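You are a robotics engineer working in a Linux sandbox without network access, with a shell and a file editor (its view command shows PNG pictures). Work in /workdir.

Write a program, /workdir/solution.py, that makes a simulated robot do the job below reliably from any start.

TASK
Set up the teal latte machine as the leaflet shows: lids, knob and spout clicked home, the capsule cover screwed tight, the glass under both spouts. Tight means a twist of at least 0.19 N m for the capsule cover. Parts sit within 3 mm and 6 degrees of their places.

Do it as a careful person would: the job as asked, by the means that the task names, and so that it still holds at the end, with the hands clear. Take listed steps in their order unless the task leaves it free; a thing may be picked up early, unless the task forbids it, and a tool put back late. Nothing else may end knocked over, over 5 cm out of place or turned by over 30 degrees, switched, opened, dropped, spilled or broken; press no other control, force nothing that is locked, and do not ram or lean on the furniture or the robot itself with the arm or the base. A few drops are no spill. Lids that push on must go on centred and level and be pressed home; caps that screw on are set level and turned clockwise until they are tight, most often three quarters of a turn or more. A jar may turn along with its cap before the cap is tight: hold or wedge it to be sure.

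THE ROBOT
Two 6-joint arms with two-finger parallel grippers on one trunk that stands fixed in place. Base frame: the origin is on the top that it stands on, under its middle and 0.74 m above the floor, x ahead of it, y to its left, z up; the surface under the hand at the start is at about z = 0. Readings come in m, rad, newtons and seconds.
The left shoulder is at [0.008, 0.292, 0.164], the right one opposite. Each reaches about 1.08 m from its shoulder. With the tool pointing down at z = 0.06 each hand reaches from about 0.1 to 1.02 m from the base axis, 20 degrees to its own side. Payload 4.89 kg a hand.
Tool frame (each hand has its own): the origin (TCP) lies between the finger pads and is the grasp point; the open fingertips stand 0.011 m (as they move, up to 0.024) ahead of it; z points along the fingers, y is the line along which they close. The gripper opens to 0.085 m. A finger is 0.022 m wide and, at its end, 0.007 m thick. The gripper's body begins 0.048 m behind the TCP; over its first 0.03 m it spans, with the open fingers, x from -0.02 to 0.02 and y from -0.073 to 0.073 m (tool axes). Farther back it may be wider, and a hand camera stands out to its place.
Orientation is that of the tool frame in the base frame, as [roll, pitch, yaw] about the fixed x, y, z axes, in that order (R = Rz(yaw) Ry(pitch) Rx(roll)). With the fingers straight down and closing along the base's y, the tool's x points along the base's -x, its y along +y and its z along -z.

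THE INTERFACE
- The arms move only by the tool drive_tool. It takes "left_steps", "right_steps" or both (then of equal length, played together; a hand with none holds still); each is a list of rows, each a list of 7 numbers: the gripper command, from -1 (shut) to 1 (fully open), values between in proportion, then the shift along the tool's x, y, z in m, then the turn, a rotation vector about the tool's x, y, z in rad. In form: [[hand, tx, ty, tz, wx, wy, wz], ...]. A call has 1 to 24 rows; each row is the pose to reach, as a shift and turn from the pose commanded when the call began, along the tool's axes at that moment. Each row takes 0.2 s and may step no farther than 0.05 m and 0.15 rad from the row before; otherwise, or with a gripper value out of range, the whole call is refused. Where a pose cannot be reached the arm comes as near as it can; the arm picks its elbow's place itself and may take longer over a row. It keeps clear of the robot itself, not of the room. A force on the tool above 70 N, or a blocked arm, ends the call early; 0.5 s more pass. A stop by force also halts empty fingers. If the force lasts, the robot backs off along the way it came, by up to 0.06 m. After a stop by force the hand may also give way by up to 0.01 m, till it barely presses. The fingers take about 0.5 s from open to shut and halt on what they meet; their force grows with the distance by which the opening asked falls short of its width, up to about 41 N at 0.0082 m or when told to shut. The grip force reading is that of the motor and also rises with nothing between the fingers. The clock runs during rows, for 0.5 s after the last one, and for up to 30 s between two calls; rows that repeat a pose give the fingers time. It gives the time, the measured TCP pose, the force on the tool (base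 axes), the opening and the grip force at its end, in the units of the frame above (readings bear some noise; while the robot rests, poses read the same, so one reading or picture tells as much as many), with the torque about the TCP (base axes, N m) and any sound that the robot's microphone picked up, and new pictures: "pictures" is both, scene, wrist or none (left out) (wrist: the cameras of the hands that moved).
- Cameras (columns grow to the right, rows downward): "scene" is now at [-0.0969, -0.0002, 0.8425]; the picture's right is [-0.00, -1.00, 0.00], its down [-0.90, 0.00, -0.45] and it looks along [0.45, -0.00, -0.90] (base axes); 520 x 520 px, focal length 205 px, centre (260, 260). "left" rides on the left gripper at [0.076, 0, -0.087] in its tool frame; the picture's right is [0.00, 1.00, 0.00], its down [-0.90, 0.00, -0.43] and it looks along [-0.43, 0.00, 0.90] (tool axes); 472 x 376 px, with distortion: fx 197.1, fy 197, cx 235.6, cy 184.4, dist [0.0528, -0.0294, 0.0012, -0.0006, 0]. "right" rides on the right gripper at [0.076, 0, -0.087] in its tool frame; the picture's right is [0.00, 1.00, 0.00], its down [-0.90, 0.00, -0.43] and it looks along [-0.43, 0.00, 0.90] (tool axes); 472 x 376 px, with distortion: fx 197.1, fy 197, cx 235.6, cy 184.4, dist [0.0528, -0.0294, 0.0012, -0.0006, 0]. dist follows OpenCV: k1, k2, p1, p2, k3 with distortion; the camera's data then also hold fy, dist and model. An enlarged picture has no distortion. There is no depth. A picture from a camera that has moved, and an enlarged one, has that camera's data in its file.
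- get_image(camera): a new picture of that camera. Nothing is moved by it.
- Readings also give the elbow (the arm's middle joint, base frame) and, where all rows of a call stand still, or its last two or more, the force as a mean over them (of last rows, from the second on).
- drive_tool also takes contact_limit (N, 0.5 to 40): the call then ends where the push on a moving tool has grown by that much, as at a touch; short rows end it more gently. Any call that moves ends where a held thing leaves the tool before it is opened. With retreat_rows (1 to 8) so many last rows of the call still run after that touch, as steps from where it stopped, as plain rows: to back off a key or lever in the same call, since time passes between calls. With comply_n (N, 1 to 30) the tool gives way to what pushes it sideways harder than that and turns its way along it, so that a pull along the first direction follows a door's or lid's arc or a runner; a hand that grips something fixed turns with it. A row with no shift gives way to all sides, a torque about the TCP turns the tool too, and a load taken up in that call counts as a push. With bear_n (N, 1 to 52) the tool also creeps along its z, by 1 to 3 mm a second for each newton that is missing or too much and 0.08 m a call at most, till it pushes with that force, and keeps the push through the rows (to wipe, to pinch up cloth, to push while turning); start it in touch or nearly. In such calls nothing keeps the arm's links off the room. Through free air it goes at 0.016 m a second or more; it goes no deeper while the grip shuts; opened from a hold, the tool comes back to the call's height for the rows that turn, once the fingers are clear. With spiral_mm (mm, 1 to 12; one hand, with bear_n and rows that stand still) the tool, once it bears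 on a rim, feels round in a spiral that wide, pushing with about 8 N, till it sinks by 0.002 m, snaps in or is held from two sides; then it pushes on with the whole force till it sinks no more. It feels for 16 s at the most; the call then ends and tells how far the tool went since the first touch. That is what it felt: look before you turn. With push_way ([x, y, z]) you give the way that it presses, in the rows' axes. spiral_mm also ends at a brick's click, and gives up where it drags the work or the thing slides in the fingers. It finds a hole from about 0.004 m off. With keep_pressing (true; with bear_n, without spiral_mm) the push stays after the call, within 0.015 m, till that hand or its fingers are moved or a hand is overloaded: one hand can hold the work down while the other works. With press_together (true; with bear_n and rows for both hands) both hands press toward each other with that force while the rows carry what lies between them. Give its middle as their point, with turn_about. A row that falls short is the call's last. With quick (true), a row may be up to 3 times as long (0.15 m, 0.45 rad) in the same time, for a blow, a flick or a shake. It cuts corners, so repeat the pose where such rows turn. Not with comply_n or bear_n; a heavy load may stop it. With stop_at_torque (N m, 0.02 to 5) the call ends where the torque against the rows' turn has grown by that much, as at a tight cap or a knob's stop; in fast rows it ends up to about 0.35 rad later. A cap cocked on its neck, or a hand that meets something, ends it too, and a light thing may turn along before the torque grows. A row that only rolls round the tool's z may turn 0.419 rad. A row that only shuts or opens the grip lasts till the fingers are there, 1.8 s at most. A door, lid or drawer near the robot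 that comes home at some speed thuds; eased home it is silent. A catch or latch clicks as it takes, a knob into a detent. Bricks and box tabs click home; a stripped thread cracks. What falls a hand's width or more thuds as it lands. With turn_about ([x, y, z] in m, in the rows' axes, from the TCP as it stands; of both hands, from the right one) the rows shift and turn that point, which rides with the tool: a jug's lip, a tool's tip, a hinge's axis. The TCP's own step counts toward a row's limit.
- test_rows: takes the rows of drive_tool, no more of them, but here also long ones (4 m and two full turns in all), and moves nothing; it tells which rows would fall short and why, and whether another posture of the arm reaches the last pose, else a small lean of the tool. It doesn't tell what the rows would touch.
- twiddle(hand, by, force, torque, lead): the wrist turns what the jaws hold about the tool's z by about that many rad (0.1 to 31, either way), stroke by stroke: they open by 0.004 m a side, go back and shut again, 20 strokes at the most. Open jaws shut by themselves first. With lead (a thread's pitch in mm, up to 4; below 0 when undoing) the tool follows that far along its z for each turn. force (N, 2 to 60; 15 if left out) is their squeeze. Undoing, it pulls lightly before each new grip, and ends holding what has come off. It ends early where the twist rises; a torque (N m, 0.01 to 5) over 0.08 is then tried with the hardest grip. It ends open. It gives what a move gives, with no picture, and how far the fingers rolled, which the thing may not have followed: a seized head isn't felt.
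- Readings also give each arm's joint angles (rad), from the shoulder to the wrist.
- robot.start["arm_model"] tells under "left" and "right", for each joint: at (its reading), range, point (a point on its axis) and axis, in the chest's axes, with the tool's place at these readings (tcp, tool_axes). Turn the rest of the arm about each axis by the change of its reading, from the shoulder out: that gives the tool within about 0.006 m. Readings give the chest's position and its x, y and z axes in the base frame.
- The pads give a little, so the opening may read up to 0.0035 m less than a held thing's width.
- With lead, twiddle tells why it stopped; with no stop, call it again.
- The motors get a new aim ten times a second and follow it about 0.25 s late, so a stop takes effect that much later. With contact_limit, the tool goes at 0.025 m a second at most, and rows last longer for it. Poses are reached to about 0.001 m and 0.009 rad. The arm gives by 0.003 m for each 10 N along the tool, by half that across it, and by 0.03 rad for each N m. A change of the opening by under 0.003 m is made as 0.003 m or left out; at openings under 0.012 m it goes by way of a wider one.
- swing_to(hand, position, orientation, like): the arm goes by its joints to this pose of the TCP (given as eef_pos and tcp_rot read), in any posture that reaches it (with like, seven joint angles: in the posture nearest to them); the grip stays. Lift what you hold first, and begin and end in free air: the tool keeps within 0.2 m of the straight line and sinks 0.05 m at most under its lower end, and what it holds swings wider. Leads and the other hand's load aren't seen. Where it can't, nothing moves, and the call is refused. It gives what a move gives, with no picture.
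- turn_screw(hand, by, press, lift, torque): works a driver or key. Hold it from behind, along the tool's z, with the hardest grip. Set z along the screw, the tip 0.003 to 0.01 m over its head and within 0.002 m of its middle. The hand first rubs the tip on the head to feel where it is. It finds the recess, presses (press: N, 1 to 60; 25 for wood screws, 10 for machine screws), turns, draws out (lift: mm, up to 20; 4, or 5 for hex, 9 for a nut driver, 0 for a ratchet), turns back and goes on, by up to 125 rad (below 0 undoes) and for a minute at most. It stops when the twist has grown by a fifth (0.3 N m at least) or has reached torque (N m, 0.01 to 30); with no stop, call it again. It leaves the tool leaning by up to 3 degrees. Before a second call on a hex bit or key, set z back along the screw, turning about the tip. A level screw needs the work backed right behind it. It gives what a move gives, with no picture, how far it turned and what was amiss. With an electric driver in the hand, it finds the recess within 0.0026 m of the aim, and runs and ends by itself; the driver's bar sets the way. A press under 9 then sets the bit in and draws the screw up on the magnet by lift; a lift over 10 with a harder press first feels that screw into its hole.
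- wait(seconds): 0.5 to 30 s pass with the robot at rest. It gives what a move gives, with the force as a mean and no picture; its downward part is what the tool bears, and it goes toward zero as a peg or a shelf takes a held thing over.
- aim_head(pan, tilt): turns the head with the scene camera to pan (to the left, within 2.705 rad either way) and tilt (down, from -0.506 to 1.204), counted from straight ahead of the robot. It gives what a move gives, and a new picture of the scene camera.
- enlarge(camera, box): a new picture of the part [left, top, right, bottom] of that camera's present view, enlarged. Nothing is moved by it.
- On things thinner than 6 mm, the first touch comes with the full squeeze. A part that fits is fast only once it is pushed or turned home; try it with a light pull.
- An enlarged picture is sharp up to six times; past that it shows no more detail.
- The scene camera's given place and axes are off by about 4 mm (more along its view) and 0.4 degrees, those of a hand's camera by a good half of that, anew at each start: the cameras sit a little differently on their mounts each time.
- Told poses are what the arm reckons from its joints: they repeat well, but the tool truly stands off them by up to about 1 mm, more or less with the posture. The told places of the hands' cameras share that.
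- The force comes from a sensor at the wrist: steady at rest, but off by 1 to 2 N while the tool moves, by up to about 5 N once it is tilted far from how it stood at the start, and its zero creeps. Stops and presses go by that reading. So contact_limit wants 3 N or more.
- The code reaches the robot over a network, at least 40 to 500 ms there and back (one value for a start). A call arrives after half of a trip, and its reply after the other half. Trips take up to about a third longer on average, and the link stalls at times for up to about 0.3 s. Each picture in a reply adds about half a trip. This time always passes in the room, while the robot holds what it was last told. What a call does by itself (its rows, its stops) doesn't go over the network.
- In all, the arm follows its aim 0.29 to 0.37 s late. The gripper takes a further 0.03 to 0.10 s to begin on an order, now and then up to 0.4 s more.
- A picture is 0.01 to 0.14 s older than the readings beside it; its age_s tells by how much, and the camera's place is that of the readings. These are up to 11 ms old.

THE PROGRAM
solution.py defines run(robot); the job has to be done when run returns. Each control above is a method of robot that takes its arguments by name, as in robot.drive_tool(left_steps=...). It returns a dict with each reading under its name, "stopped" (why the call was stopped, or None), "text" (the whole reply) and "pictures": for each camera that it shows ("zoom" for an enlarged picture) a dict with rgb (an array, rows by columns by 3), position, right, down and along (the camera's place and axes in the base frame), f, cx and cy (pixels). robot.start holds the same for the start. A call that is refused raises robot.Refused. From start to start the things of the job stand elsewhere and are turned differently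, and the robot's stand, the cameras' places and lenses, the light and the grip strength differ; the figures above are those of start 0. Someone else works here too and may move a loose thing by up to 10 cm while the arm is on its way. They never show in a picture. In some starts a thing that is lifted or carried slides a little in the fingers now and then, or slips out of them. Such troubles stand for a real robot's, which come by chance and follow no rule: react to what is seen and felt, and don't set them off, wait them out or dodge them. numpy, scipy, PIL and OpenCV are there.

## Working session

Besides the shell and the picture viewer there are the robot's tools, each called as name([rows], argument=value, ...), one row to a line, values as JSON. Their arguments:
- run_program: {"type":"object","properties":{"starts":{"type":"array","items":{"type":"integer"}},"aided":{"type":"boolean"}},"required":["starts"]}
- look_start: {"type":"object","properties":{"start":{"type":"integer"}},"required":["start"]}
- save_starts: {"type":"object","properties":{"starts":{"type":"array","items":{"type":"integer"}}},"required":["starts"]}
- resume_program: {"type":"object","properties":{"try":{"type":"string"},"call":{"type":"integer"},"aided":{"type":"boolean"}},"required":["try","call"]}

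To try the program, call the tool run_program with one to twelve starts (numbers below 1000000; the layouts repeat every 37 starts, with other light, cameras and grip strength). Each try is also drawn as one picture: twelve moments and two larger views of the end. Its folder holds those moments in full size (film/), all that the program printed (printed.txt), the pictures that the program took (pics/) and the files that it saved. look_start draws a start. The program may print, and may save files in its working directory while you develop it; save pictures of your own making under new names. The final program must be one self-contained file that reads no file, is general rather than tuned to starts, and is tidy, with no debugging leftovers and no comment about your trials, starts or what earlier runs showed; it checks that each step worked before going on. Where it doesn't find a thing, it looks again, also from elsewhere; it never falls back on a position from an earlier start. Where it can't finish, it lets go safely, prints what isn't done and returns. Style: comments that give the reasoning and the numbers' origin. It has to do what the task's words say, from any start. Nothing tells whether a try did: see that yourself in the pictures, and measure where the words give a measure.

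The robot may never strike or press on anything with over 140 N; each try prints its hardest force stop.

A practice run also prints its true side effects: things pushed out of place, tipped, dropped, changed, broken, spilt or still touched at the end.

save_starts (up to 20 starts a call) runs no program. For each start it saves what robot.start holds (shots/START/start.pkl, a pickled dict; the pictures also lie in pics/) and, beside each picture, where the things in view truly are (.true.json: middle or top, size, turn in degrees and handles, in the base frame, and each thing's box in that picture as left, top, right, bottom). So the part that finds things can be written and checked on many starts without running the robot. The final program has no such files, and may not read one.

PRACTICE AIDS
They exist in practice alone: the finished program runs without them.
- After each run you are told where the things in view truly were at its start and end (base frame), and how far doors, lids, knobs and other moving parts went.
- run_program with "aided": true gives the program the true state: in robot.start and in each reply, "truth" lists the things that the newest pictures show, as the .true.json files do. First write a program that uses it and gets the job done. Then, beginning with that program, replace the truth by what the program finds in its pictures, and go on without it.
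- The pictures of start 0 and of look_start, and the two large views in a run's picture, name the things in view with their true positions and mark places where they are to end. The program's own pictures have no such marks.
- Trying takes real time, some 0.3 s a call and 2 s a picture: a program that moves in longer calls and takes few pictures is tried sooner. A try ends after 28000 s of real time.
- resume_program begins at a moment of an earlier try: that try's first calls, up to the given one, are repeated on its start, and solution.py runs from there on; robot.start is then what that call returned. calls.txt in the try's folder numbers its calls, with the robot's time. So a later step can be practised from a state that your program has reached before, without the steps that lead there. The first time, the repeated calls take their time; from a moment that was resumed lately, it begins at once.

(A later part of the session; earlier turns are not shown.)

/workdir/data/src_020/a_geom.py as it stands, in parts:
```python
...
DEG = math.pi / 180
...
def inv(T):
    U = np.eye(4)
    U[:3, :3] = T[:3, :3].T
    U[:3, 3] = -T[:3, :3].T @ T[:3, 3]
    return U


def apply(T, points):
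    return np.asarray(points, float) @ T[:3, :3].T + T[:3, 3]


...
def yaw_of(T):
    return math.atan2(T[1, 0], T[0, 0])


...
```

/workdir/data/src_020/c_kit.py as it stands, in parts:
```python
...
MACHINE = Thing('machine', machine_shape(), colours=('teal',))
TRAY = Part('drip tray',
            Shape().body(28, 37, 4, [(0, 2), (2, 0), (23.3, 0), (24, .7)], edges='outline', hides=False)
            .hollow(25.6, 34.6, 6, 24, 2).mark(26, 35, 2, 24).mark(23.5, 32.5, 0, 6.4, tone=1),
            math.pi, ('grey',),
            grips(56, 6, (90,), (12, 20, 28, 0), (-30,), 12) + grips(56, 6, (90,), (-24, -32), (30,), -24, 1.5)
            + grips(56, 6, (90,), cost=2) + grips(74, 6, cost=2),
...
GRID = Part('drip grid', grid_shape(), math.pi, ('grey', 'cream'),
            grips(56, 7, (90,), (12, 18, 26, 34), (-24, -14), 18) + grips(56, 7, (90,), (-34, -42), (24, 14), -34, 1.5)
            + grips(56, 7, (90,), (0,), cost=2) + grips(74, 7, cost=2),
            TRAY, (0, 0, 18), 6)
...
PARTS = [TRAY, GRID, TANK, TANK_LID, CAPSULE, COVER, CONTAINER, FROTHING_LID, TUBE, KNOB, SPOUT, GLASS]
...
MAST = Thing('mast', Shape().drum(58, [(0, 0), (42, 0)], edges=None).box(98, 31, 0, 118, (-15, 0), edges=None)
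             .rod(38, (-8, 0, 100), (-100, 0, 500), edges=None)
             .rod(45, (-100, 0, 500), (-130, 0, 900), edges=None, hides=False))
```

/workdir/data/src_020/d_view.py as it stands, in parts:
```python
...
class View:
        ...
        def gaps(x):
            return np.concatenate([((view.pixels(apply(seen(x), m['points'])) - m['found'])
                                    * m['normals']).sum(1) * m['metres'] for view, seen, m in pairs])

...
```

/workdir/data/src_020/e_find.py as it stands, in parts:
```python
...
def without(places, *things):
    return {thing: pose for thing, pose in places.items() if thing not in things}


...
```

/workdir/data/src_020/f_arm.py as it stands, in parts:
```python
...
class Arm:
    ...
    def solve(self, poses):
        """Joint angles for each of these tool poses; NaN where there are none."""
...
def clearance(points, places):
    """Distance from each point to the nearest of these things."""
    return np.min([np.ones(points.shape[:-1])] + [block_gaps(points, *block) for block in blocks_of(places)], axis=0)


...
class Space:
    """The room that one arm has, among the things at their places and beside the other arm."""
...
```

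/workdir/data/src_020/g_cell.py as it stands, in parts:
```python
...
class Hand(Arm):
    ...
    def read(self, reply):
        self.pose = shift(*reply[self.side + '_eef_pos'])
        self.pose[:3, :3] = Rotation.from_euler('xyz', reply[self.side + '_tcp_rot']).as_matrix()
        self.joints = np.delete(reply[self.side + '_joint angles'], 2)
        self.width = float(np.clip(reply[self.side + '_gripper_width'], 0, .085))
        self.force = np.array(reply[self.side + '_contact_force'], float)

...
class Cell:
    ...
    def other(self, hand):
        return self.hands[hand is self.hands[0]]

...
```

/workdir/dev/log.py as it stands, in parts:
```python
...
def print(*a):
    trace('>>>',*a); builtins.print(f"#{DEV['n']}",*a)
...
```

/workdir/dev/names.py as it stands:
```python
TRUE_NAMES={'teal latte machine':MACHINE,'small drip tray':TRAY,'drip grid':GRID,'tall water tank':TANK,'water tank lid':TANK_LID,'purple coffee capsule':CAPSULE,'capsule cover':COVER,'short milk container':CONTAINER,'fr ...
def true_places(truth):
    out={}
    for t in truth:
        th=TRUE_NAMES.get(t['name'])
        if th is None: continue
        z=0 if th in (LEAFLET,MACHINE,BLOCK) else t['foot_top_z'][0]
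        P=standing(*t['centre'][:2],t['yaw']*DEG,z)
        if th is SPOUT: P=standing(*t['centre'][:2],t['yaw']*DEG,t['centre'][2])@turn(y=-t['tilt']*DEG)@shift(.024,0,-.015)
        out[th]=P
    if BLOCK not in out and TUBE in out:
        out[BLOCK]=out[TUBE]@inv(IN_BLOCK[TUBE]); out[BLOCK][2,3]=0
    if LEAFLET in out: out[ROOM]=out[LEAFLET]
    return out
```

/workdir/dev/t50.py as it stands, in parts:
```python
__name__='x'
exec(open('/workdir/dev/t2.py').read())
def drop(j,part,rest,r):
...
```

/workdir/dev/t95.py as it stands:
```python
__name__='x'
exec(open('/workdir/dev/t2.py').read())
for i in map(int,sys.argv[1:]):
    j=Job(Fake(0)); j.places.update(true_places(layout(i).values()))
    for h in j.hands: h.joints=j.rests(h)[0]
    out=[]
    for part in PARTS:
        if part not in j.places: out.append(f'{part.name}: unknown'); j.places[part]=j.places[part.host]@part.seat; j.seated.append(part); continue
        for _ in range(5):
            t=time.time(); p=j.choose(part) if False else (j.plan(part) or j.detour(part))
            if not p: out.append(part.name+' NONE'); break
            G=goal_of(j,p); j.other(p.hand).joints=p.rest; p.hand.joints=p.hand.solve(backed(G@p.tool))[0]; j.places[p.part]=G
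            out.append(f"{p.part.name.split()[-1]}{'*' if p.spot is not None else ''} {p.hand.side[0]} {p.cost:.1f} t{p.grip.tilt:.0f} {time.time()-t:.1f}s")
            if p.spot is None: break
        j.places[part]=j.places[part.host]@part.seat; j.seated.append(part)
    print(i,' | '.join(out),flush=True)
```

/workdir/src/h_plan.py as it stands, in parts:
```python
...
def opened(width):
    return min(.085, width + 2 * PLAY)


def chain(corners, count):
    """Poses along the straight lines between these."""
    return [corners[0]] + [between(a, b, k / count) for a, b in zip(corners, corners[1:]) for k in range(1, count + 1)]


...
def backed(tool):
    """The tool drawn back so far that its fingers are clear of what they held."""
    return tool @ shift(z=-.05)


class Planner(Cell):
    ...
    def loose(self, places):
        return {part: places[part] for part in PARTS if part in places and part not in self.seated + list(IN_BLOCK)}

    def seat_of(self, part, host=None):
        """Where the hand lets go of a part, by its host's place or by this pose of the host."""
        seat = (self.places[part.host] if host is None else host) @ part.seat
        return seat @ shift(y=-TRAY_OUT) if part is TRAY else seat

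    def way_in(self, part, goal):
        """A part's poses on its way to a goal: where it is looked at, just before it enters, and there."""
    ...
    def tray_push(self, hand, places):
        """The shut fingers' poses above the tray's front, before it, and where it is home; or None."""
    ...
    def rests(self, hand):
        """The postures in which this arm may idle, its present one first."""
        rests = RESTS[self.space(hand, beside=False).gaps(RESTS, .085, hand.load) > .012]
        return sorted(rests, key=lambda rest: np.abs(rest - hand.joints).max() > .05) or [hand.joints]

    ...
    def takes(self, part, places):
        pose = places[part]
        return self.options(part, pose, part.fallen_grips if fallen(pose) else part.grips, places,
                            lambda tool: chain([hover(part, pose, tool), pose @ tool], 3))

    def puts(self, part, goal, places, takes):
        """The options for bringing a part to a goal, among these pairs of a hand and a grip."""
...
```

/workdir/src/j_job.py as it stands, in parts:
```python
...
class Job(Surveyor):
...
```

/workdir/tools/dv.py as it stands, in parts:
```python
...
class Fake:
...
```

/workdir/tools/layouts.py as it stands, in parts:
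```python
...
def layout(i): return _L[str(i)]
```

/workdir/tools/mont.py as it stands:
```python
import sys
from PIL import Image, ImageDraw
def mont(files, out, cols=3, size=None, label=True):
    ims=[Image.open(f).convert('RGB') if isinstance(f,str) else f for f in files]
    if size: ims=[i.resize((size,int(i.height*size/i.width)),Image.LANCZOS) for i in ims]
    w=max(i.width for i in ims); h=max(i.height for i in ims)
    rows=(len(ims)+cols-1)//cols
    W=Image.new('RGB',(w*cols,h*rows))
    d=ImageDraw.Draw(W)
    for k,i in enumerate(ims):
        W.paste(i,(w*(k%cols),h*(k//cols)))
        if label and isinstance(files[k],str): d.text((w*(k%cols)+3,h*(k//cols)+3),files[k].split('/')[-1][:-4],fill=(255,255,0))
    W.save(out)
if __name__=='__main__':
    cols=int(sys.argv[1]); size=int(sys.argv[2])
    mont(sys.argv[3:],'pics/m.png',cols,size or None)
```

```bash
cd /workdir && cat dev/t2.py; cat tools/layouts.py 2>/dev/null | head -30; cat dev/log.py; (timeout 500 python3 dev/t95.py 12 13 14 15 16 17 > /tmp/a.txt 2>&1 &) ; timeout 500 python3 dev/t95.py 18 19 20 21 22 23; sleep 20; cat /tmp/a.txt
```

```text
exec(open('/workdir/tools/dv.py').read())
from layouts import layout
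import time
def goal_of(j,p): return (j.seat_of(p.part) if p.spot is None else p.spot)@p.spin
def show(j,part,p,t,tag=''):
    G=goal_of(j,p); T=G@p.tool; m=inv(j.places[MACHINE])@T
    print(f'  {tag}{part.name:15s} cost {p.cost:5.1f} {p.hand.side:5s} rest {p.rest[0]/DEG:4.0f},{p.rest[1]:.1f} tilt {math.asin(T[2,0])/-DEG:4.0f} w {p.grip.width*1e3:.0f} cam dir {yaw_of(m)/DEG:5.0f} goal {G[:2,3]*1e3} t {time.time()-t:.1f}')
def play(j,quiet=False):
    notes=[]
    for h in j.hands: h.joints=j.rests(h)[0]
    for part in PARTS:
        for _ in range(6):
            if part not in j.places: break
            t=time.time(); p=j.plan(part) or j.detour(part)
            if not p: notes.append('NONE '+part.name); break
            moved=p.part; G=goal_of(j,p)
            if not quiet or p.cost>9: show(j,moved,p,t,'* ' if p.spot is not None else '')
            j.other(p.hand).joints=p.rest; p.hand.joints=p.hand.solve(raised(backed(G@p.tool),0))[0]
            j.places[moved]=G
            if p.spot is None: break
            notes.append(f'{moved.name} for {part.name}')
        else: notes.append('LOOP '+part.name)
        j.places[part]=j.places[part.host]@part.seat; j.seated.append(part)
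    return notes
if __name__=='__main__':
  for i in map(int,sys.argv[2:]):
    j=Job(Fake(i)); j.places.update(true_places(layout(i).values()))
    print('layout',i,[len(j.rests(h)) for h in j.hands], 'start gaps',[j.space(h).gaps(h.joints,.085)*1e3 for h in j.hands])
    t0=time.time(); print(play(j,sys.argv[1]=='q'),f'{time.time()-t0:.0f} s',flush=True)
import json
_L=json.load(open('/workdir/data/layouts.json'))
def layout(i): return _L[str(i)]

import pickle, traceback, os, builtins, time as _time
from PIL import Image as _Image
np.set_printoptions(precision=2,suppress=True,linewidth=200)
DEV={'truth':{},'n':0,'log':[],'job':None,'fits':[],'t':0,'notes':[]}
os.makedirs('fits',exist_ok=True)
_TR=open('trace.txt','w')
def trace(*a): builtins.print(*a,file=_TR,flush=True)
def print(*a):
    trace('>>>',*a); builtins.print(f"#{DEV['n']}",*a)
SHAPES={id(t.shape):t for t in TRUE_NAMES.values()}
class _Robot:
    def __init__(s,robot): s.robot=robot; s.start=robot.start; s.Refused=robot.Refused
    def __getattr__(s,control):
        def f(**a):
            DEV['n']+=1; r=getattr(s.robot,control)(**a); DEV['last']=r; return r
        return f
_call=Cell.call
def _logged(self,control,**a):
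    DEV['job']=self; DEV['last']=None
    try: return _call(self,control,**a)
    finally:
        if DEV['last']: _note(self,control,a,DEV['last'])
def _note(self,control,a,r):
    DEV['t']=r.get('time',DEV['t'])
    for t in r.get('truth') or []:
        o=DEV['truth'].get(t['name']); DEV['truth'][t['name']]=t
        th=TRUE_NAMES.get(t['name'])
        if o and th in self.places and th not in self.seated and DEV.get('stage')!='slide_tray' and norm(np.subtract(o['centre'],t['centre']))>.004 and norm(np.subtract(t['centre'][:2],self.places[th][:2,3]))>(.03 if th is SPOUT else .006): print(f"TRUTH MOVED {t['name']} {o['centre']} -> {t['centre']} tilt {t.get('tilt')}")
    if DEV.get('stage') in ('press','let_go','press_with_fingertips') and TUBE in self.seated and KNOB in self.seated and SPOUT not in self.seated:
        tp=true_places(DEV['truth'].values())
        if SPOUT in tp and FROTHING_LID in tp: trace(f"    #{DEV['n']} spoutyaw {DEV['stage']} {wrap(yaw_of(tp[SPOUT])-yaw_of(tp[FROTHING_LID]))/DEG:.0f}", 'fresh' if any(TRUE_NAMES.get(t['name']) is SPOUT for t in r.get('truth') or []) else 'stale')
    extra=[l for l in r['text'].split('\n') if l and not l.startswith(('left_','right_','time','chest','head pan','left:','right:','zoom','scene','left joints allow','right joints allow'))]
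    h=[x for x in self.hands if x.side+'_steps' in a or a.get('hand')==x.side]
    if h and (r['stopped'] or extra or control!='drive_tool' or DEV.get('all')):
        h=h[0]; txt=' | '.join(extra).replace('the force on the tool changed by as much as was asked; the commanded pose now lies on the row\'s line, as far along as the tool got','TOUCH')
        trace(f"    #{DEV['n']} t={r['time']:.0f} {control} {h.side} p={h.pose[:3,3]*1e3} F={h.force} M={np.array(r[h.side+'_moment'])} w={h.width*1e3:.1f} ff={r[h.side+'_finger_force']}", txt[:330])
    for k,p in r['pictures'].items():
        DEV['log'].append(dict(p,n=DEV['n'],kind=k,cam=a.get('camera'),truth=dict(DEV['truth']),seen=[t['name'] for t in r.get('truth') or []],stage=DEV.get('stage'),
            places={t.name:P.copy() for t,P in self.places.items()},seated=[t.name for t in self.seated],scene_mount=self.scene.mount.copy(),
            hunches=[(t.name,P.copy()) for t,P in self.hunches],dropped=[t.name for t in self.dropped],
            hands={x.side:dict(pose=x.pose.copy(),joints=x.joints.copy(),width=x.width,mount=x.camera.mount.copy(),on_carrier=x.camera.on_carrier,load=x.load and (x.load[0].name,x.load[1].copy())) for x in self.hands}))
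        DEV['log'][-1]['rgb']=cv2.imencode('.png',p['rgb'])[1]
Cell.call=_logged
def _vs(thing,T):
    tr=true_places(DEV['truth'].values()).get(thing)
    return '' if tr is None else f"vs truth {(T[:3,3]-tr[:3,3])*1e3} {wrap(yaw_of(T)-yaw_of(tr),thing.period or 1e-9)/DEG:.1f}"
def _save(v,shape,T,label):
    im=v.rgb.copy()
    for p in v.edges(shape,inv(v.pose)@T)[1]: cv2.circle(im,tuple(np.round(p*8).astype(int)),6,(255,0,0),-1,cv2.LINE_AA,3)
    cv2.putText(im,f"{DEV['n']} {label}",(3,14),0,.5,(255,255,0),1,cv2.LINE_AA)
    _Image.fromarray(im).save(f"fits/{DEV['n']:04d}_{label[:-5].replace(' ','_')}.jpg",quality=85)
_refit=refit
def refit(view,shape,pose,spread,*a,**k):
    new,met=_refit(view,shape,pose,spread,*a,**k)
    if not DEV.get('seeking') and DEV.get('stage') in ('measure_seat','calibrate'): DEV['fits'].append((view,shape,pose,new,met))
    return new,met
_seek=seek
def seek(view,shape,pose,*a,**k):
    DEV['seeking']=True
    try: new,met=_seek(view,shape,pose,*a,**k)
    finally: DEV['seeking']=False
    if DEV.get('stage') in ('measure','measure_load','check'): DEV['fits'].append((view,shape,pose,new,met))
    return new,met
_fit=fit
def fit(terms,spread,reaches,start=0.):
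    x,met=_fit(terms,spread,reaches,start)
    if spread is AS_A_WHOLE: trace(f"    #{DEV['n']} whole met {met:.2f} x {x/MM_DEG}")
    return x,met
_cands=candidates
def candidates(rests,views):
    t0=_time.process_time(); out=_cands(rests,views)
    trace(f"    #{DEV['n']} search {len(rests)} rests, {len(views)} views, {_time.process_time()-t0:.1f} s")
    for m,t,T in out[:16]:
        if m>.3: trace(f"        {m:.2f} {t.name} {T[:3,3]*1e3} lean {lean_of(T)/DEG:.0f} {_vs(t,T)}")
    return out
_ident=identify
def identify(view,things,hunch):
    m,t,T=out=_ident(view,things,hunch)
    trace(f"    #{DEV['n']} identify {hunch[0].name} -> {m:.2f} {t.name} {T[:3,3]*1e3} lean {lean_of(T)/DEG:.0f} {_vs(t,T)}")
    _save(view,t.shape,T,f"{t.name} {m:.2f}")
    return out
_judge=judge
def judge(views,thing,pose):
    r=_judge(views,thing,pose)
    if DEV.get('stage')=='review': trace(f"    #{DEV['n']} review {DEV['log'][-1]['cam']} {thing.name} met {r[1]:.2f} moved {norm(r[0][:3,3]-pose[:3,3])*1e3:.1f}", 'DOUBT' if r[1]<.4 or norm(r[0][:3,3]-pose[:3,3])>.005 else '')
    return r
def _flush():
    F=DEV['fits']; DEV['fits']=[]
    for v,shape,pose,new,met in F:
        key=id(shape)
        thing=SHAPES[key]; name=thing.name
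        trace(f"    #{DEV['n']} {DEV.get('was')} {name} met {met:.2f} moved {(new[:3,3]-pose[:3,3])*1e3} {rotvec(inv(pose)@new)/DEG}",_vs(thing,new))
        _save(v,shape,new,f"{name} {met:.2f}")
def _wrap(name,announce,flush=False,after=None):
    f=getattr(Job,name,None)
    if f is None: return
    def g(self,*a,**k):
        d=[x.name if isinstance(x,Thing) else x.side if isinstance(x,Hand) else f"{x.part.name} [{x.hand.side} cost {x.cost:.1f} tilt {math.asin(np.clip(x.tool[2,0],-1,1))/-DEG:.0f} w {x.grip.width*1e3:.0f}{' BENCH' if x.spot is not None else ''}]" if isinstance(x,Plan) else '' for x in a]
        if announce: trace(f"#{DEV['n']} t={DEV['t']:.0f} == {name}",*d)
        old=DEV.get('stage'); DEV['stage']=name; was=DEV.get('all')
        if name in ('press',): DEV['all']=True
        if flush: DEV['fits']=[]
        try: return f(self,*a,**k)
        finally:
            DEV['stage']=old; DEV['all']=was; DEV['was']=name
            if flush: _flush()
            if after: after(self,*a)
    setattr(Job,name,g)
def _short(self,hand,part,goal=None):
    if hand.load and goal is not None: trace(f"    {part.name}: load - goal {(hand.load_pose[:3,3]-goal[:3,3])*1e3} F={hand.force}")
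def _cal(self,hand=None):
    c=hand.camera if hand else self.scene
    if MACHINE in self.places: trace('    mount',c.mount[:3]*1e3,c.mount[3:]/DEG,'machine',_vs(MACHINE,self.places[MACHINE]),'leaflet',_vs(LEAFLET,self.places.get(LEAFLET,np.eye(4))))
for _n in ('take','put','finish','set_down','slide_tray','press_with_fingertips','screw','back_off','detour','go_and_see','lose','wind_up','tiles','hand_on','righting','parking'): _wrap(_n,True)
_wrap('calibrate',True,True,after=_cal); _wrap('get_bearings',True,after=_cal)
for _n in ('review','follow_hunches','let_go'): _wrap(_n,False)
for _n in ('measure','measure_load','measure_seat','check'): _wrap(_n,False,True)
for _n in ('insert','press'): _wrap(_n,False,after=_short)
_run=run
def run(robot):
    for t in robot.start.get('truth') or []: DEV['truth'][t['name']]=t
    try: _run(_Robot(robot))
    except Exception:
        trace(traceback.format_exc()); builtins.print(traceback.format_exc()[-600:])
    pickle.dump(DEV['log'],open('log.pkl','wb'))
    job=DEV['job']
    if DEV['truth']:
        job.call('get_image',camera='scene')
        TP=true_places(DEV['truth'].values()); W={MACHINE:TP[MACHINE]}; bad=[]
        for p in PARTS:
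            W[p]=W[p.host]@p.seat; d=inv(W[p])@TP[p]; yaw=wrap(yaw_of(d),p.period if len(p.turns)<3 else 1e-9)/DEG
            trace('final',p.name,d[:3,3]*1e3,round(yaw,1))
            if norm(d[:3,3])>.0025 or abs(yaw)>4: bad.append(f"{p.name} {norm(d[:3,3])*1e3:.1f} mm {yaw:.0f} deg")
        builtins.print('off:',bad if len(bad)<4 else len(bad))
    builtins.print(f"calls {DEV['n']} time {DEV['t']:.0f} cpu {_time.process_time():.0f}")
18 drip tray NONE | drip grid NONE | tank r 3.6 t0 2.2s | lid r 7.2 t0 3.9s | capsule r 6.3 t30 1.0s | cover r 5.3 t0 0.4s | container r 7.4 t15 0.6s | lid r 4.7 t15 0.8s | tube r 3.5 t0 0.8s | knob l 5.8 t0 13.2s | spout r 5.1 t0 0.8s | glass l 10.0 t45 12.6s
19 tray l 6.7 t12 1.7s | grid r 5.3 t26 7.4s | tank r 2.3 t0 0.5s | lid l 3.1 t0 0.6s | capsule r 3.6 t0 0.9s | cover r 4.6 t0 0.7s | container r 4.7 t15 0.9s | lid r 4.4 t0 1.4s | tube r 3.0 t0 0.7s | knob l 5.8 t15 2.0s | spout r 5.0 t0 0.9s | glass l 7.2 t52 3.0s
20 tray l 7.4 t12 2.0s | grid* l 4.5 t18 2.0s | grid l 5.5 t26 2.2s | tank l 2.3 t0 0.6s | lid l 3.1 t0 0.8s | capsule l 4.6 t0 0.9s | cover l 4.2 t0 0.8s | container r 4.3 t15 0.8s | lid l 4.5 t0 0.9s | tube r 2.6 t0 0.7s | knob l 5.1 t0 0.9s | spout r 4.2 t0 0.7s | glass r 8.0 t60 1.4s
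21 tray r 6.7 t12 3.8s | grid l 5.6 t26 1.1s | tank l 3.7 t0 0.9s | lid l 3.7 t0 0.8s | capsule l 3.6 t0 1.0s | cover r 4.8 t0 0.7s | container r 3.4 t15 0.8s | lid* r 10.4 t30 5.0s | lid r 3.2 t0 0.8s | tube r 3.4 t0 1.3s | knob l 7.7 t15 0.8s | spout l 5.1 t0 3.2s | glass l 8.8 t45 8.1s
22 tray r 7.3 t12 2.4s | grid r 5.3 t26 2.7s | tank l 2.1 t0 0.6s | lid l 3.6 t0 0.9s | capsule l 3.6 t0 1.2s | cover l 7.6 t0 0.9s | container r 3.6 t15 0.7s | lid r 4.1 t0 0.9s | tube r 2.8 t0 0.6s | knob r 4.6 t0 1.3s | spout l 4.4 t0 0.6s | glass l 6.6 t60 1.5s
23 tank* r 3.9 t15 4.2s | tray r 9.5 t12 4.8s | grid l 4.8 t26 1.1s | tank r 6.3 t15 5.5s | lid l 3.6 t0 0.7s | capsule r 3.6 t0 1.0s | cover r 5.4 t0 2.0s | container r 3.9 t15 0.7s | lid r 3.3 t0 1.1s | tube r 2.6 t0 1.0s | knob l 6.1 t15 1.8s | spout l 4.4 t0 0.7s | glass l 7.9 t60 1.5s
12 tray r 6.8 t12 4.8s | grid r 4.8 t26 0.9s | tank l 3.0 t0 1.2s | lid l 3.6 t0 0.8s | capsule l 6.6 t15 1.0s | cover r 4.2 t0 0.7s | container r 3.5 t15 0.8s | lid r 4.7 t15 0.7s | tube r 2.9 t0 0.6s | knob r 4.4 t0 1.3s | spout l 4.4 t0 0.6s | glass l 7.9 t60 1.4s
13 tray r 5.0 t12 0.9s | grid r 4.1 t26 0.7s | tank l 2.4 t0 0.5s | lid r 3.9 t0 3.6s | capsule r 4.1 t0 1.1s | cover r 4.6 t0 1.5s | container r 4.6 t15 0.7s | lid r 3.2 t0 1.0s | tube r 2.7 t0 0.7s | knob r 4.3 t0 0.7s | spout r 4.7 t0 0.8s | glass l 6.1 t60 2.8s
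14 tray l 5.3 t12 0.9s | grid l 4.5 t26 0.8s | tank l 1.9 t0 0.5s | lid r 3.5 t0 2.8s | capsule r 3.3 t0 1.0s | cover r 4.6 t0 0.7s | container l 3.8 t15 0.6s | lid r 3.3 t0 0.8s | tube r 2.6 t0 0.7s | knob l 4.6 t0 0.6s | spout r 4.3 t0 0.6s | glass l 7.6 t52 1.5s
15 tray l 7.1 t20 2.9s | grid l 6.7 t26 4.2s | tank l 2.1 t0 0.6s | lid l 3.1 t0 0.7s | capsule l 3.9 t0 0.9s | cover r 9.2 t0 0.4s | container r 5.0 t15 1.9s | lid r 3.8 t0 3.4s | tube r 2.6 t0 1.2s | knob r 4.6 t0 1.2s | spout r 4.3 t0 0.9s | glass l 6.7 t60 9.9s
16 tray l 5.9 t12 0.9s | grid* l 8.3 t15 3.9s | grid l 4.5 t26 1.0s | tank l 3.5 t15 1.3s | lid r 6.5 t0 1.7s | capsule r 3.5 t0 1.7s | cover l 4.0 t0 2.6s | container r 3.6 t15 0.6s | lid l 7.9 t15 0.6s | tube r 2.9 t0 0.7s | knob r 4.1 t0 0.9s | spout r 4.5 t0 0.6s | glass l 6.7 t52 2.8s
17 tray r 6.6 t12 2.3s | grid l 7.0 t26 6.7s | tank l 2.1 t0 0.9s | lid l 3.2 t0 0.8s | capsule l 4.2 t0 1.0s | cover* l 4.0 t20 0.9s | cover l 5.7 t0 2.4s | container r 4.4 t15 0.8s | lid r 4.4 t0 1.0s | tube r 2.8 t0 0.7s | knob l 4.6 t0 0.8s | spout r 4.7 t0 0.8s | glass l 6.2 t60 3.6s
```

View /workdir/runs/021_start18/film.png

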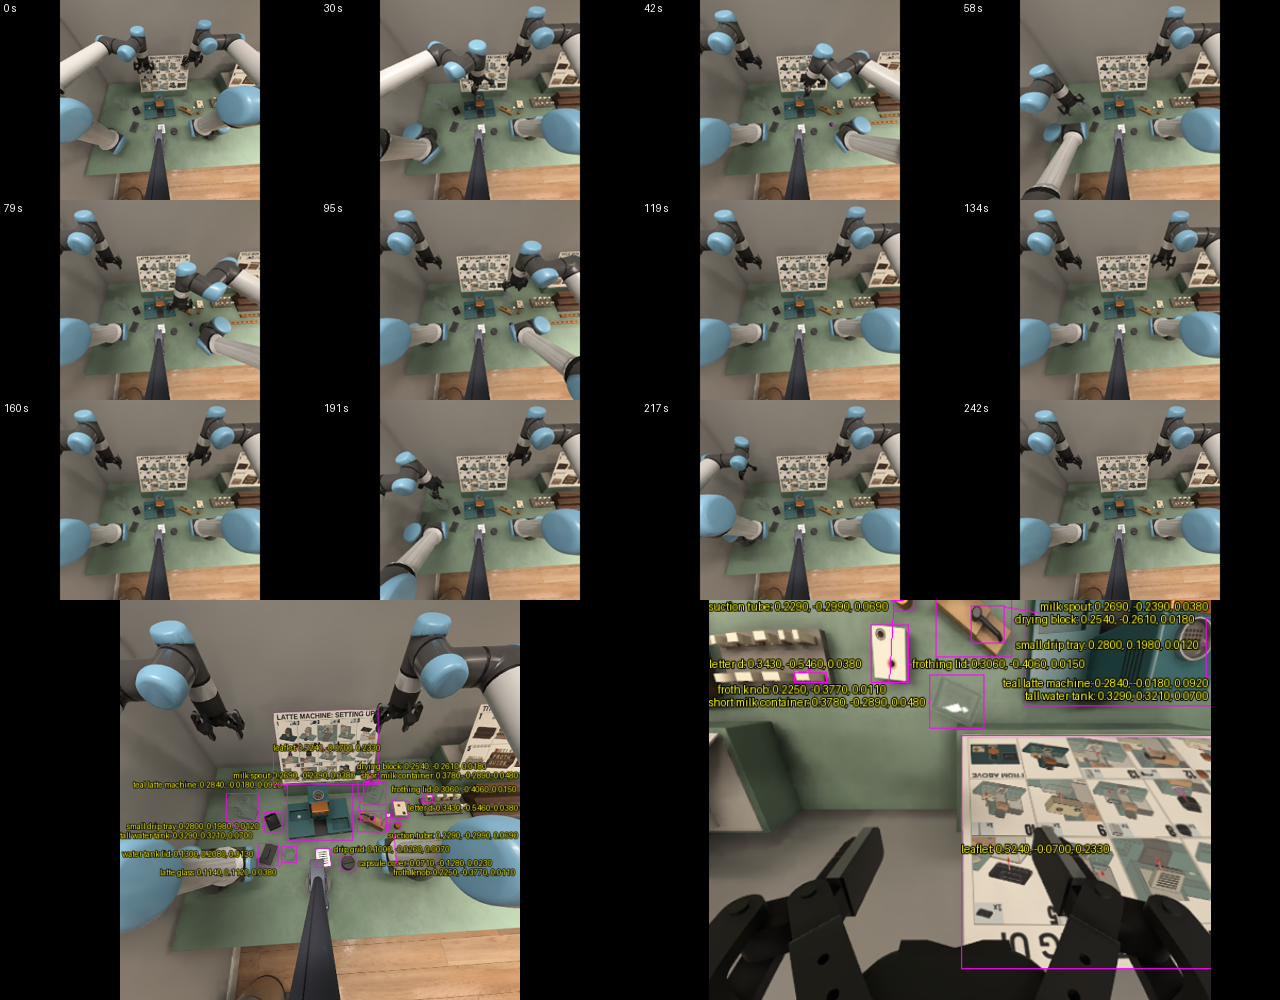

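```bash
cd /workdir && cat > dev/u2.py <<'E'
__name__='x'
exec(open('/workdir/dev/t2.py').read())
i=int(sys.argv[1])
j=Job(Fake(0)); j.places.update(true_places(layout(i).values()))
for h in j.hands: h.joints=j.rests(h)[0]
print('machine',j.places[MACHINE][:3,3],yaw_of(j.places[MACHINE])/DEG)
for part in (TRAY,GRID):
    goal=j.seat_of(part)
    bare=without(j.places,*j.loose(without(j.places,part)))
    for name,pl in (('all',j.places),('bare',bare)):
        t=j.takes(part,pl)
        print(part.name,name,'takes',[(h.side[0],g.tilt,round(g.width*1e3),round(v[0],1)) for (h,g),v in t.items()])
        if part is TRAY: print('  push',[j.tray_push(h,pl) is not None for h in j.hands])
        allp=list(itertools.product(j.hands,part.grips))
        p=j.puts(part,goal,pl,allp)
        print('  puts',[(h.side[0],g.tilt,round(g.width*1e3),round(v[0],1)) for (h,g),v in p.items()])
        way = chain(j.way_in(part, goal), 3)
        for h in j.hands:
            sp=Space(h,without(pl,part),j.other(h),None)
            for g in part.grips:
                for s in part.turns:
                    tool=s@g.tool
                    line=[P@tool for P in way]+[backed(goal@tool)]
                    q=h.solve(line)
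                    gg=sp.gaps(q,opened(g.width),landing=True)
                    if name=='bare': print('   ',h.side[0],round(math.asin(g.tool[2,0])/-DEG),round(g.width*1e3),round(yaw_of(s)/DEG),gg*1e3, q[-2])
    j.places[part]=j.places[part.host]@part.seat; j.seated.append(part)
E
python3 dev/u2.py 18 2>&1 | cut -c1-220 | head -90
```

```text
machine [ 0.28 -0.02  0.  ] -86.0
drip tray all takes [('l', 0, 56, np.float64(3.1)), ('r', 0, 56, np.float64(2.2)), ('l', 32, 56, np.float64(3.0)), ('l', 0, 56, np.float64(2.3)), ('r', 0, 56, np.float64(1.6)), ('l', 15, 56, np.float64(2.5)), ('r', 15, 5
  push [True, True]
  puts []
drip tray bare takes [('l', 12, 56, np.float64(1.3)), ('r', 12, 56, np.float64(1.3)), ('l', 20, 56, np.float64(1.1)), ('r', 20, 56, np.float64(4.0)), ('l', 28, 56, np.float64(1.0)), ('l', 0, 56, np.float64(1.7)), ('r', 0
  push [True, True]
  puts []
    l 12 56 0 [ 25.06  20.88  10.29  -0.22  -7.62 -14.38 -16.65  25.5 ] [1.12 0.24 2.25 2.57 1.77 1.18]
    l 12 56 180 [-32.13 -36.35 -36.62 -43.48 -50.5  -50.5  -53.14 -26.22] [ 0.8   0.28  2.12  2.26  1.41 -2.28]
    l 20 56 0 [ 17.59   7.06  -3.31 -12.86 -15.76 -15.76 -15.76   9.89] [1.2  0.27 2.27 2.64 1.9  1.25]
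    l 20 56 180 [-26.88 -34.35 -42.36 -47.69 -48.56 -48.56 -48.56 -31.83] [ 0.75  0.31  2.07  2.13  1.32 -2.35]
    l 28 56 0 [  2.23  -7.79 -14.92 -15.03 -15.03 -15.03 -15.03 -16.  ] [1.27 0.3  2.27 2.7  2.05 1.31]
    l 28 56 180 [-29.93 -40.59 -43.26 -53.93 -61.59 -65.72 -65.72 -42.26] [ 0.7   0.35  2.01  1.99  1.24 -2.43]
    l 0 56 0 [-0.84 -3.5  -3.5  -3.5  -3.5  -3.5  -3.5  -2.91] [1.01 0.23 2.23 2.45 1.57 1.08]
    l 0 56 180 [-20.83 -23.01 -32.16 -42.83 -47.99 -55.66 -59.5  -22.5 ] [ 0.9   0.26  2.18  2.44  1.57 -2.18]
    l -24 56 0 [-31.85 -42.52 -53.18 -53.49 -57.28 -57.28 -57.28 -35.82] [0.73 0.33 2.04 2.06 1.28 0.75]
    l -24 56 180 [20.95 18.18  9.01  1.44 -1.69 -3.26 -7.9   2.11] [ 1.23  0.28  2.27  2.67  1.97 -1.86]
    l -32 56 0 [-42.12 -43.37 -47.3  -57.96 -65.63 -73.3  -73.87 -49.5 ] [0.68 0.37 1.98 1.93 1.2  0.67]
    l -32 56 180 [ -9.5  -11.82 -14.13 -16.44 -18.09 -19.75 -21.4  -33.5 ] [ 1.31  0.33  2.27  2.72  2.12 -1.8 ]
    l 0 56 0 [ -8.83 -19.49 -30.16 -31.67 -31.49 -33.34 -25.67 -13.83] [0.95 0.24 2.21 2.45 1.57 1.02]
    l 0 56 180 [-16.33 -23.01 -29.66 -35.5  -35.5  -35.5  -35.5  -21.33] [ 0.95  0.24  2.21  2.45  1.57 -2.12]
    l 15 56 0 [ 6.58 -0.31 -2.39 -2.39 -2.39 -2.58 -8.56 13.08] [1.09 0.26 2.25 2.62 1.81 1.14]
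    l 15 56 180 [-30.75 -41.41 -52.08 -61.58 -61.58 -61.58 -61.58 -37.45] [ 0.83  0.26  2.13  2.23  1.37 -2.26]
    l -15 56 0 [-20.75 -23.24 -33.9  -44.57 -48.36 -48.36 -48.36 -28.  ] [0.83 0.26 2.13 2.23 1.37 0.88]
    l -15 56 180 [ 12.2    1.53  -9.13 -19.8  -27.47 -35.13 -35.7    5.49] [ 1.09  0.26  2.25  2.62  1.81 -2.  ]
    l 30 56 0 [ -2.28 -12.38 -16.95 -16.95 -16.95 -16.95 -16.95 -12.24] [1.22 0.32 2.28 2.76 2.07 1.25]
    l 30 56 180 [-41.15 -41.15 -50.27 -51.9  -51.9  -51.9  -52.34 -43.57] [ 0.73  0.33  2.04  1.99  1.2  -2.41]
    l -30 56 0 [-40.19 -44.21 -46.8  -52.71 -52.71 -52.71 -52.71 -49.79] [0.73 0.33 2.04 1.99 1.2  0.73]
    l -30 56 180 [22.65 15.27  5.89 -2.07 -5.62 -6.18 -7.72 -0.51] [ 1.22  0.32  2.28  2.76  2.07 -1.89]
    l 45 56 0 [-30.99 -33.25 -35.51 -37.75 -39.35 -40.95 -42.54 -61.39] [1.34 0.44 2.28 2.87 2.34 1.35]
    l 45 56 180 [-42.99 -53.66 -64.33 -67.73 -67.73 -72.65 -77.59 -59.92] [ 0.66  0.44  1.94  1.73  1.08 -2.58]
    l -45 56 0 [-57.72 -57.72 -64.33 -67.73 -67.73 -72.65 -77.59 -59.92] [0.66 0.44 1.94 1.73 1.08 0.57]
    l -45 56 180 [-30.99 -33.25 -35.51 -37.75 -39.35 -40.95 -42.54 -61.39] [ 1.34  0.44  2.28  2.87  2.34 -1.79]
    l 0 74 0 [-17.5  -19.96 -21.88 -16.26 -15.   -13.5  -13.5  -17.5 ] [ 0.95  0.25  2.21  2.46  1.57 -0.55]
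    l 0 74 180 [-17.5  -19.96 -21.88 -16.26 -15.   -13.5  -13.5  -17.5 ] [0.95 0.25 2.21 2.46 1.57 2.59]
    l 15 74 0 [-17.5  -18.85 -21.79 -15.82 -13.39 -13.39 -13.39 -13.26] [ 0.86  0.2   2.4   2.81  1.42 -0.62]
    l 15 74 180 [-17.5  -18.85 -21.79 -15.82 -13.39 -13.39 -13.39 -13.26] [1.02 0.34 2.01 2.12 1.69 2.67]
    l -15 74 0 [-17.5  -18.85 -21.79 -15.82 -13.39 -13.39 -13.39 -13.26] [ 1.02  0.34  2.01  2.12  1.69 -0.47]
    l -15 74 180 [-17.5  -18.85 -21.79 -15.82 -13.39 -13.39 -13.39 -13.26] [0.86 0.2  2.4  2.81 1.42 2.52]
    l 30 74 0 [-11.96  -9.    -9.    -9.    -9.    -9.    -9.    -2.19] [ 0.75  0.26  2.57  3.22  1.22 -0.68]
    l 30 74 180 [-11.96  -9.    -9.    -9.    -9.    -9.    -9.    -2.19] [1.07 0.47 1.8  1.79 1.78 2.76]
    l -30 74 0 [-11.96  -9.    -9.    -9.    -9.    -9.    -9.    -2.19] [ 1.07  0.47  1.8   1.79  1.78 -0.38]
    l -30 74 180 [-11.96  -9.    -9.    -9.    -9.    -9.    -9.    -2.19] [0.75 0.26 2.57 3.22 1.22 2.46]
    l 45 74 0 [   -9.    -9.    -9.    -9.    -9.    -9.    -9. -1000.] [ 0.62  0.48  2.69  3.74  0.99 -0.71]
    l 45 74 180 [-9.   -9.   -9.   -9.   -9.   -9.   -9.   13.24] [1.1  0.63 1.59 1.48 1.85 2.85]
    l -45 74 0 [-9.   -9.   -9.   -9.   -9.   -9.   -9.   13.24] [ 1.1   0.63  1.59  1.48  1.85 -0.29]
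    l -45 74 180 [   -9.    -9.    -9.    -9.    -9.    -9.    -9. -1000.] [0.62 0.48 2.69 3.74 0.99 2.43]
    r 12 56 0 [ 25.06  20.88  10.29  -0.22  -7.62 -14.38 -16.65  25.5 ] [1.05 0.12 2.43 2.67 1.74 0.97]
    r 12 56 180 [-32.13 -36.35 -36.62 -43.48 -50.5  -50.5  -53.14 -26.22] [ 0.74  0.2   2.21  2.25  1.44 -2.48]
    r 20 56 0 [ 17.59   7.06  -3.31 -12.86 -15.76 -15.76 -15.76   9.89] [1.13 0.16 2.45 2.79 1.87 1.03]
    r 20 56 180 [-26.88 -34.35 -42.36 -47.69 -48.56 -48.56 -48.56 -31.83] [ 0.7   0.24  2.14  2.1   1.37 -2.54]
    r 28 56 0 [  2.23  -7.79 -14.92 -15.03 -15.03 -15.03 -15.03  -7.13] [1.21 0.21 2.47 2.9  2.01 1.09]
    r 28 56 180 [-29.93 -40.59 -43.26 -53.93 -61.59 -65.72 -65.72 -42.26] [ 0.66  0.29  2.07  1.95  1.31 -2.61]
    r 0 56 0 [-0.84 -3.5  -3.5  -3.5  -3.5  -3.5  -3.5  -2.91] [0.93 0.12 2.37 2.48 1.57 0.86]
    r 0 56 180 [-20.83 -23.01 -32.16 -42.83 -47.99 -55.66 -59.5  -22.5 ] [ 0.83  0.17  2.3   2.47  1.57 -2.39]
    r -24 56 0 [-31.85 -42.52 -53.18 -53.49 -57.28 -57.28 -57.28 -35.82] [0.68 0.27 2.11 2.02 1.34 0.56]
    r -24 56 180 [28.   18.18  9.01  1.44 -1.69 -3.26 -7.9  16.11] [ 1.17  0.18  2.46  2.84  1.94 -2.08]
    r -32 56 0 [-42.12 -43.37 -47.3  -57.96 -65.63 -73.3  -73.87 -49.5 ] [0.64 0.33 2.04 1.88 1.28 0.5 ]
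    r -32 56 180 [  6.26   3.91  -6.06 -12.28 -12.28 -13.61 -13.61 -18.09] [ 1.25  0.24  2.48  2.95  2.08 -2.02]
    r 0 56 0 [ -8.83 -19.49 -30.16 -31.67 -31.49 -33.34 -25.67 -13.83] [0.88 0.14 2.34 2.48 1.57 0.81]
    r 0 56 180 [-16.33 -23.01 -29.66 -35.5  -35.5  -35.5  -35.5  -21.33] [ 0.88  0.14  2.34  2.48  1.57 -2.33]
    r 15 56 0 [ 6.58 -0.31 -2.39 -2.39 -2.39 -2.58 -8.56 13.08] [1.01 0.15 2.42 2.73 1.78 0.92]
    r 15 56 180 [-30.75 -41.41 -52.08 -61.58 -61.58 -61.58 -61.58 -37.45] [ 0.77  0.18  2.23  2.21  1.4  -2.46]
    r -15 56 0 [-20.75 -23.24 -33.9  -44.57 -48.36 -48.36 -48.36 -28.  ] [0.77 0.18 2.23 2.21 1.4  0.68]
    r -15 56 180 [ 12.2    1.53  -9.13 -19.8  -27.47 -35.13 -35.7    5.49] [ 1.01  0.15  2.42  2.73  1.78 -2.22]
    r 30 56 0 [ -2.28 -12.38 -16.95 -16.95 -16.95 -16.95 -16.95 -12.24] [1.16 0.24 2.47 2.97 2.03 1.03]
    r 30 56 180 [-41.15 -41.15 -50.27 -51.9  -51.9  -51.9  -52.34 -43.57] [ 0.68  0.27  2.11  1.94  1.28 -2.6 ]
    r -30 56 0 [-40.19 -44.21 -46.8  -52.71 -52.71 -52.71 -52.71 -49.79] [0.68 0.27 2.11 1.94 1.28 0.55]
    r -30 56 180 [25.21 15.27  5.89 -2.07 -5.62 -6.18 -7.72  8.22] [ 1.16  0.24  2.47  2.97  2.03 -2.12]
    r 45 56 0 [-17.72 -19.71 -21.68 -23.63 -25.   -26.36 -27.71 -42.97] [1.29 0.4  2.49 3.22 2.3  1.1 ]
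    r 45 56 180 [-42.99 -53.66 -64.33 -67.73 -67.73 -72.65 -77.59 -59.92] [ 0.62  0.4   1.98  1.68  1.19 -2.73]
    r -45 56 0 [-57.72 -57.72 -64.33 -67.73 -67.73 -72.65 -77.59 -59.92] [0.62 0.4  1.98 1.68 1.19 0.41]
    r -45 56 180 [-17.72 -19.71 -21.68 -23.63 -25.   -26.36 -27.71 -42.97] [ 1.29  0.4   2.49  3.22  2.3  -2.04]
    r 0 74 0 [-17.5  -19.96 -21.88 -16.26 -15.   -13.5  -13.5  -17.5 ] [0.88 0.15 2.34 2.5  1.57 2.38]
    r 0 74 180 [-17.5  -19.96 -21.88 -16.26 -15.   -13.5  -13.5  -17.5 ] [ 0.88  0.15  2.34  2.5   1.57 -0.76]
    r 15 74 0 [-17.5  -18.85 -21.79 -15.82 -13.39 -13.39 -13.39 -13.26] [0.98 0.25 2.16 2.2  1.73 2.5 ]
    r 15 74 180 [-17.5  -18.85 -21.79 -15.82 -13.39 -13.39 -13.39 -13.26] [ 0.74  0.1   2.51  2.78  1.37 -0.88]
    r -15 74 0 [-17.5  -18.85 -21.79 -15.82 -13.39 -13.39 -13.39 -13.26] [0.74 0.1  2.51 2.78 1.37 2.26]
    r -15 74 180 [-17.5  -18.85 -21.79 -15.82 -13.39 -13.39 -13.39 -13.26] [ 0.98  0.25  2.16  2.2   1.73 -0.65]
    r 30 74 0 [-11.96  -9.    -9.    -9.    -9.    -9.    -9.    -2.19] [1.05 0.37 1.97 1.9  1.85 2.62]
    r 30 74 180 [-11.96  -9.    -9.    -9.    -9.    -9.    -9.    -2.19] [ 0.58  0.13  2.67  3.08  1.12 -1.  ]
    r -30 74 0 [-11.96  -9.    -9.    -9.    -9.    -9.    -9.    -2.19] [0.58 0.13 2.67 3.08 1.12 2.14]
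    r -30 74 180 [-11.96  -9.    -9.    -9.    -9.    -9.    -9.    -2.19] [ 1.05  0.37  1.97  1.9   1.85 -0.53]
    r 45 74 0 [-9.   -9.   -9.   -9.   -9.   -9.   -9.   13.24] [1.1  0.52 1.79 1.6  1.94 2.74]
    r 45 74 180 [-1000. -1000. -1000. -1000. -1000. -1000. -1000. -1000.] [nan nan nan nan nan nan]
    r -45 74 0 [-1000. -1000. -1000. -1000. -1000. -1000. -1000. -1000.] [nan nan nan nan nan nan]
    r -45 74 180 [-9.   -9.   -9.   -9.   -9.   -9.   -9.   13.24] [ 1.1   0.52  1.79  1.6   1.94 -0.4 ]
drip grid all takes []
  puts [('r', 34, 56, np.float64(8.4))]
drip grid bare takes []
```

```bash
cd /workdir && python3 - <<'E'
exec(open('tools/dv.py').read())
from layouts import layout
for i in range(24):
    P=true_places(layout(i).values())
    M=P[MACHINE]
    near=[(round(float(clearance(apply(T,t.shape.hull),{MAST:np.eye(4)}).min())*1e3),t.name.split()[-1],(T[:2,3]*1e3).round().tolist()) for t,T in P.items() if t in PARTS]
    print(i,(M[:2,3]*1e3).round(),round(yaw_of(M)/DEG),sorted(near)[:2])
E
ls runs/021_start18/ runs/021_start18/pics | head -80
```

```text
0 [373. -61.] -94 [(19, 'tray', [122.0, -79.0]), (105, 'glass', [171.0, 129.0])]
1 [397. -15.] -91 [(65, 'grid', [138.0, 123.0]), (101, 'lid', [221.0, -78.0])]
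2 [357.  35.] -91 [(61, 'grid', [174.0, 46.0]), (103, 'capsule', [182.0, -101.0])]
3 [373.  84.] -93 [(159, 'grid', [202.0, 177.0]), (160, 'capsule', [85.0, 220.0])]
4 [345.  83.] -90 [(30, 'grid', [53.0, 105.0]), (81, 'cover', [192.0, 10.0])]
5 [407.  72.] -87 [(61, 'lid', [157.0, -109.0]), (90, 'grid', [217.0, -19.0])]
6 [395.  83.] -90 [(27, 'lid', [156.0, -30.0]), (61, 'cover', [154.0, 83.0])]
7 [385.  28.] -90 [(44, 'grid', [119.0, -94.0]), (74, 'lid', [177.0, 109.0])]
8 [306. -15.] -88 [(25, 'cover', [65.0, 89.0]), (70, 'capsule', [171.0, 33.0])]
9 [421. -66.] -90 [(44, 'knob', [141.0, -11.0]), (58, 'cover', [120.0, -108.0])]
10 [351. -10.] -91 [(20, 'container', [125.0, -80.0]), (55, 'glass', [152.0, 76.0])]
11 [406. 102.] -87 [(68, 'knob', [165.0, -26.0]), (117, 'capsule', [218.0, 12.0])]
12 [364.  98.] -94 [(0, 'capsule', [101.0, -14.0]), (94, 'cover', [204.0, -3.0])]
13 [395. -67.] -90 [(59, 'capsule', [160.0, 18.0]), (117, 'tray', [239.0, -23.0])]
14 [404.  38.] -92 [(53, 'cover', [163.0, -1.0]), (89, 'knob', [136.0, -119.0])]
15 [351. 128.] -91 [(30, 'grid', [148.0, 47.0]), (57, 'capsule', [138.0, -83.0])]
16 [395.  33.] -90 [(102, 'cover', [209.0, 62.0]), (114, 'knob', [211.0, -15.0])]
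17 [385.  31.] -92 [(10, 'cover', [120.0, -26.0]), (101, 'knob', [161.0, -115.0])]
18 [284. -18.] -86 [(-14, 'grid', [100.0, -26.0]), (59, 'glass', [114.0, 112.0])]
19 [409. -57.] -85 [(38, 'tank', [167.0, 12.0]), (43, 'container', [97.0, -112.0])]
20 [401. 112.] -100 [(43, 'capsule', [100.0, -90.0]), (130, 'cover', [223.0, 103.0])]
21 [329. -14.] -87 [(8, 'knob', [105.0, 11.0]), (41, 'cover', [135.0, -75.0])]
22 [364.  80.] -91 [(135, 'grid', [186.0, 170.0]), (137, 'capsule', [238.0, 8.0])]
23 [374. 124.] -90 [(48, 'container', [97.0, -118.0]), (48, 'grid', [125.0, 115.0])]
runs/021_start18/:
calls.txt
film
film.png
fits
log.pkl
pics
printed.txt
solution.py
trace.txt

runs/021_start18/pics:
000_left.json
000_left.png
000_right.json
000_right.png
000_scene.json
000_scene.png
001_zoom.json
001_zoom.png
002_zoom.json
002_zoom.png
003_zoom.json
003_zoom.png
004_zoom.json
004_zoom.png
005_zoom.json
005_zoom.png
006_zoom.json
006_zoom.png
007_zoom.json
007_zoom.png
011_zoom.json
011_zoom.png
014_zoom.json
014_zoom.png
017_zoom.json
017_zoom.png
021_zoom.json
021_zoom.png
024_zoom.json
024_zoom.png
027_zoom.json
027_zoom.png
030_zoom.json
030_zoom.png
033_zoom.json
033_zoom.png
034_zoom.json
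034_zoom.png
040_zoom.json
040_zoom.png
041_zoom.json
041_zoom.png
042_zoom.json
042_zoom.png
044_zoom.json
044_zoom.png
047_zoom.json
047_zoom.png
049_zoom.json
049_zoom.png
052_zoom.json
052_zoom.png
053_zoom.json
053_zoom.png
054_zoom.json
054_zoom.png
060_zoom.json
060_zoom.png
063_zoom.json
063_zoom.png
064_zoom.json
064_zoom.png
065_zoom.json
065_zoom.png
066_zoom.json
066_zoom.png
067_zoom.json
067_zoom.png
```

```bash
cd /workdir && cat > dev/u3.py <<'E'
exec(open('/workdir/tools/dv.py').read())
import json
out=[]
pts=np.array([(.083,0,0),(.083,0,.118),(0,0,.15),(.06,.03,.06),(.06,-.03,.06)])
for run in sys.argv[1:]:
  for d in sorted(glob.glob(f'/workdir/runs/{run}*')):
    name=os.path.basename(d)
    try: L=pickle.load(open(d+'/log.pkl','rb'))
    except Exception: continue
    for p in L:
        if p['cam']=='scene' or p['kind']!='zoom': continue
        T=np.eye(4); T[:3,:3]=np.transpose([p[k] for k in ('right','down','along')]); T[:3,3]=p['position']
        c=apply(inv(T),pts); px=c[:,:2]/c[:,2:]*p['f']+(p['cx'],p['cy'])
        ok=((px>0)&(px<(472,376))).all(1)&(c[:,2]>0)
        if ok.sum()>=4: out.append((name,p['n'],int(ok.sum()),(T[:3,3]*1e3).round().tolist(),round(p['f'])))
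for o in out: print(o)
E
python3 dev/u3.py 021_ | head -60
```

```text
('021_start12', 95, 4, [251.0, -18.0, 358.0], 480)
('021_start14', 98, 4, [252.0, -19.0, 358.0], 485)
('021_start14', 420, 4, [250.0, -19.0, 358.0], 483)
('021_start15', 298, 4, [284.0, -283.0, 205.0], 286)
('021_start18', 84, 4, [257.0, -17.0, 358.0], 478)
('021_start19', 41, 4, [382.0, -319.0, 411.0], 682)
('021_start22', 346, 4, [255.0, -23.0, 357.0], 487)
('021_start22', 414, 4, [254.0, -24.0, 358.0], 488)
('021_start22', 482, 4, [254.0, -24.0, 358.0], 487)
('021_start23', 26, 4, [342.0, 123.0, 416.0], 569)
```

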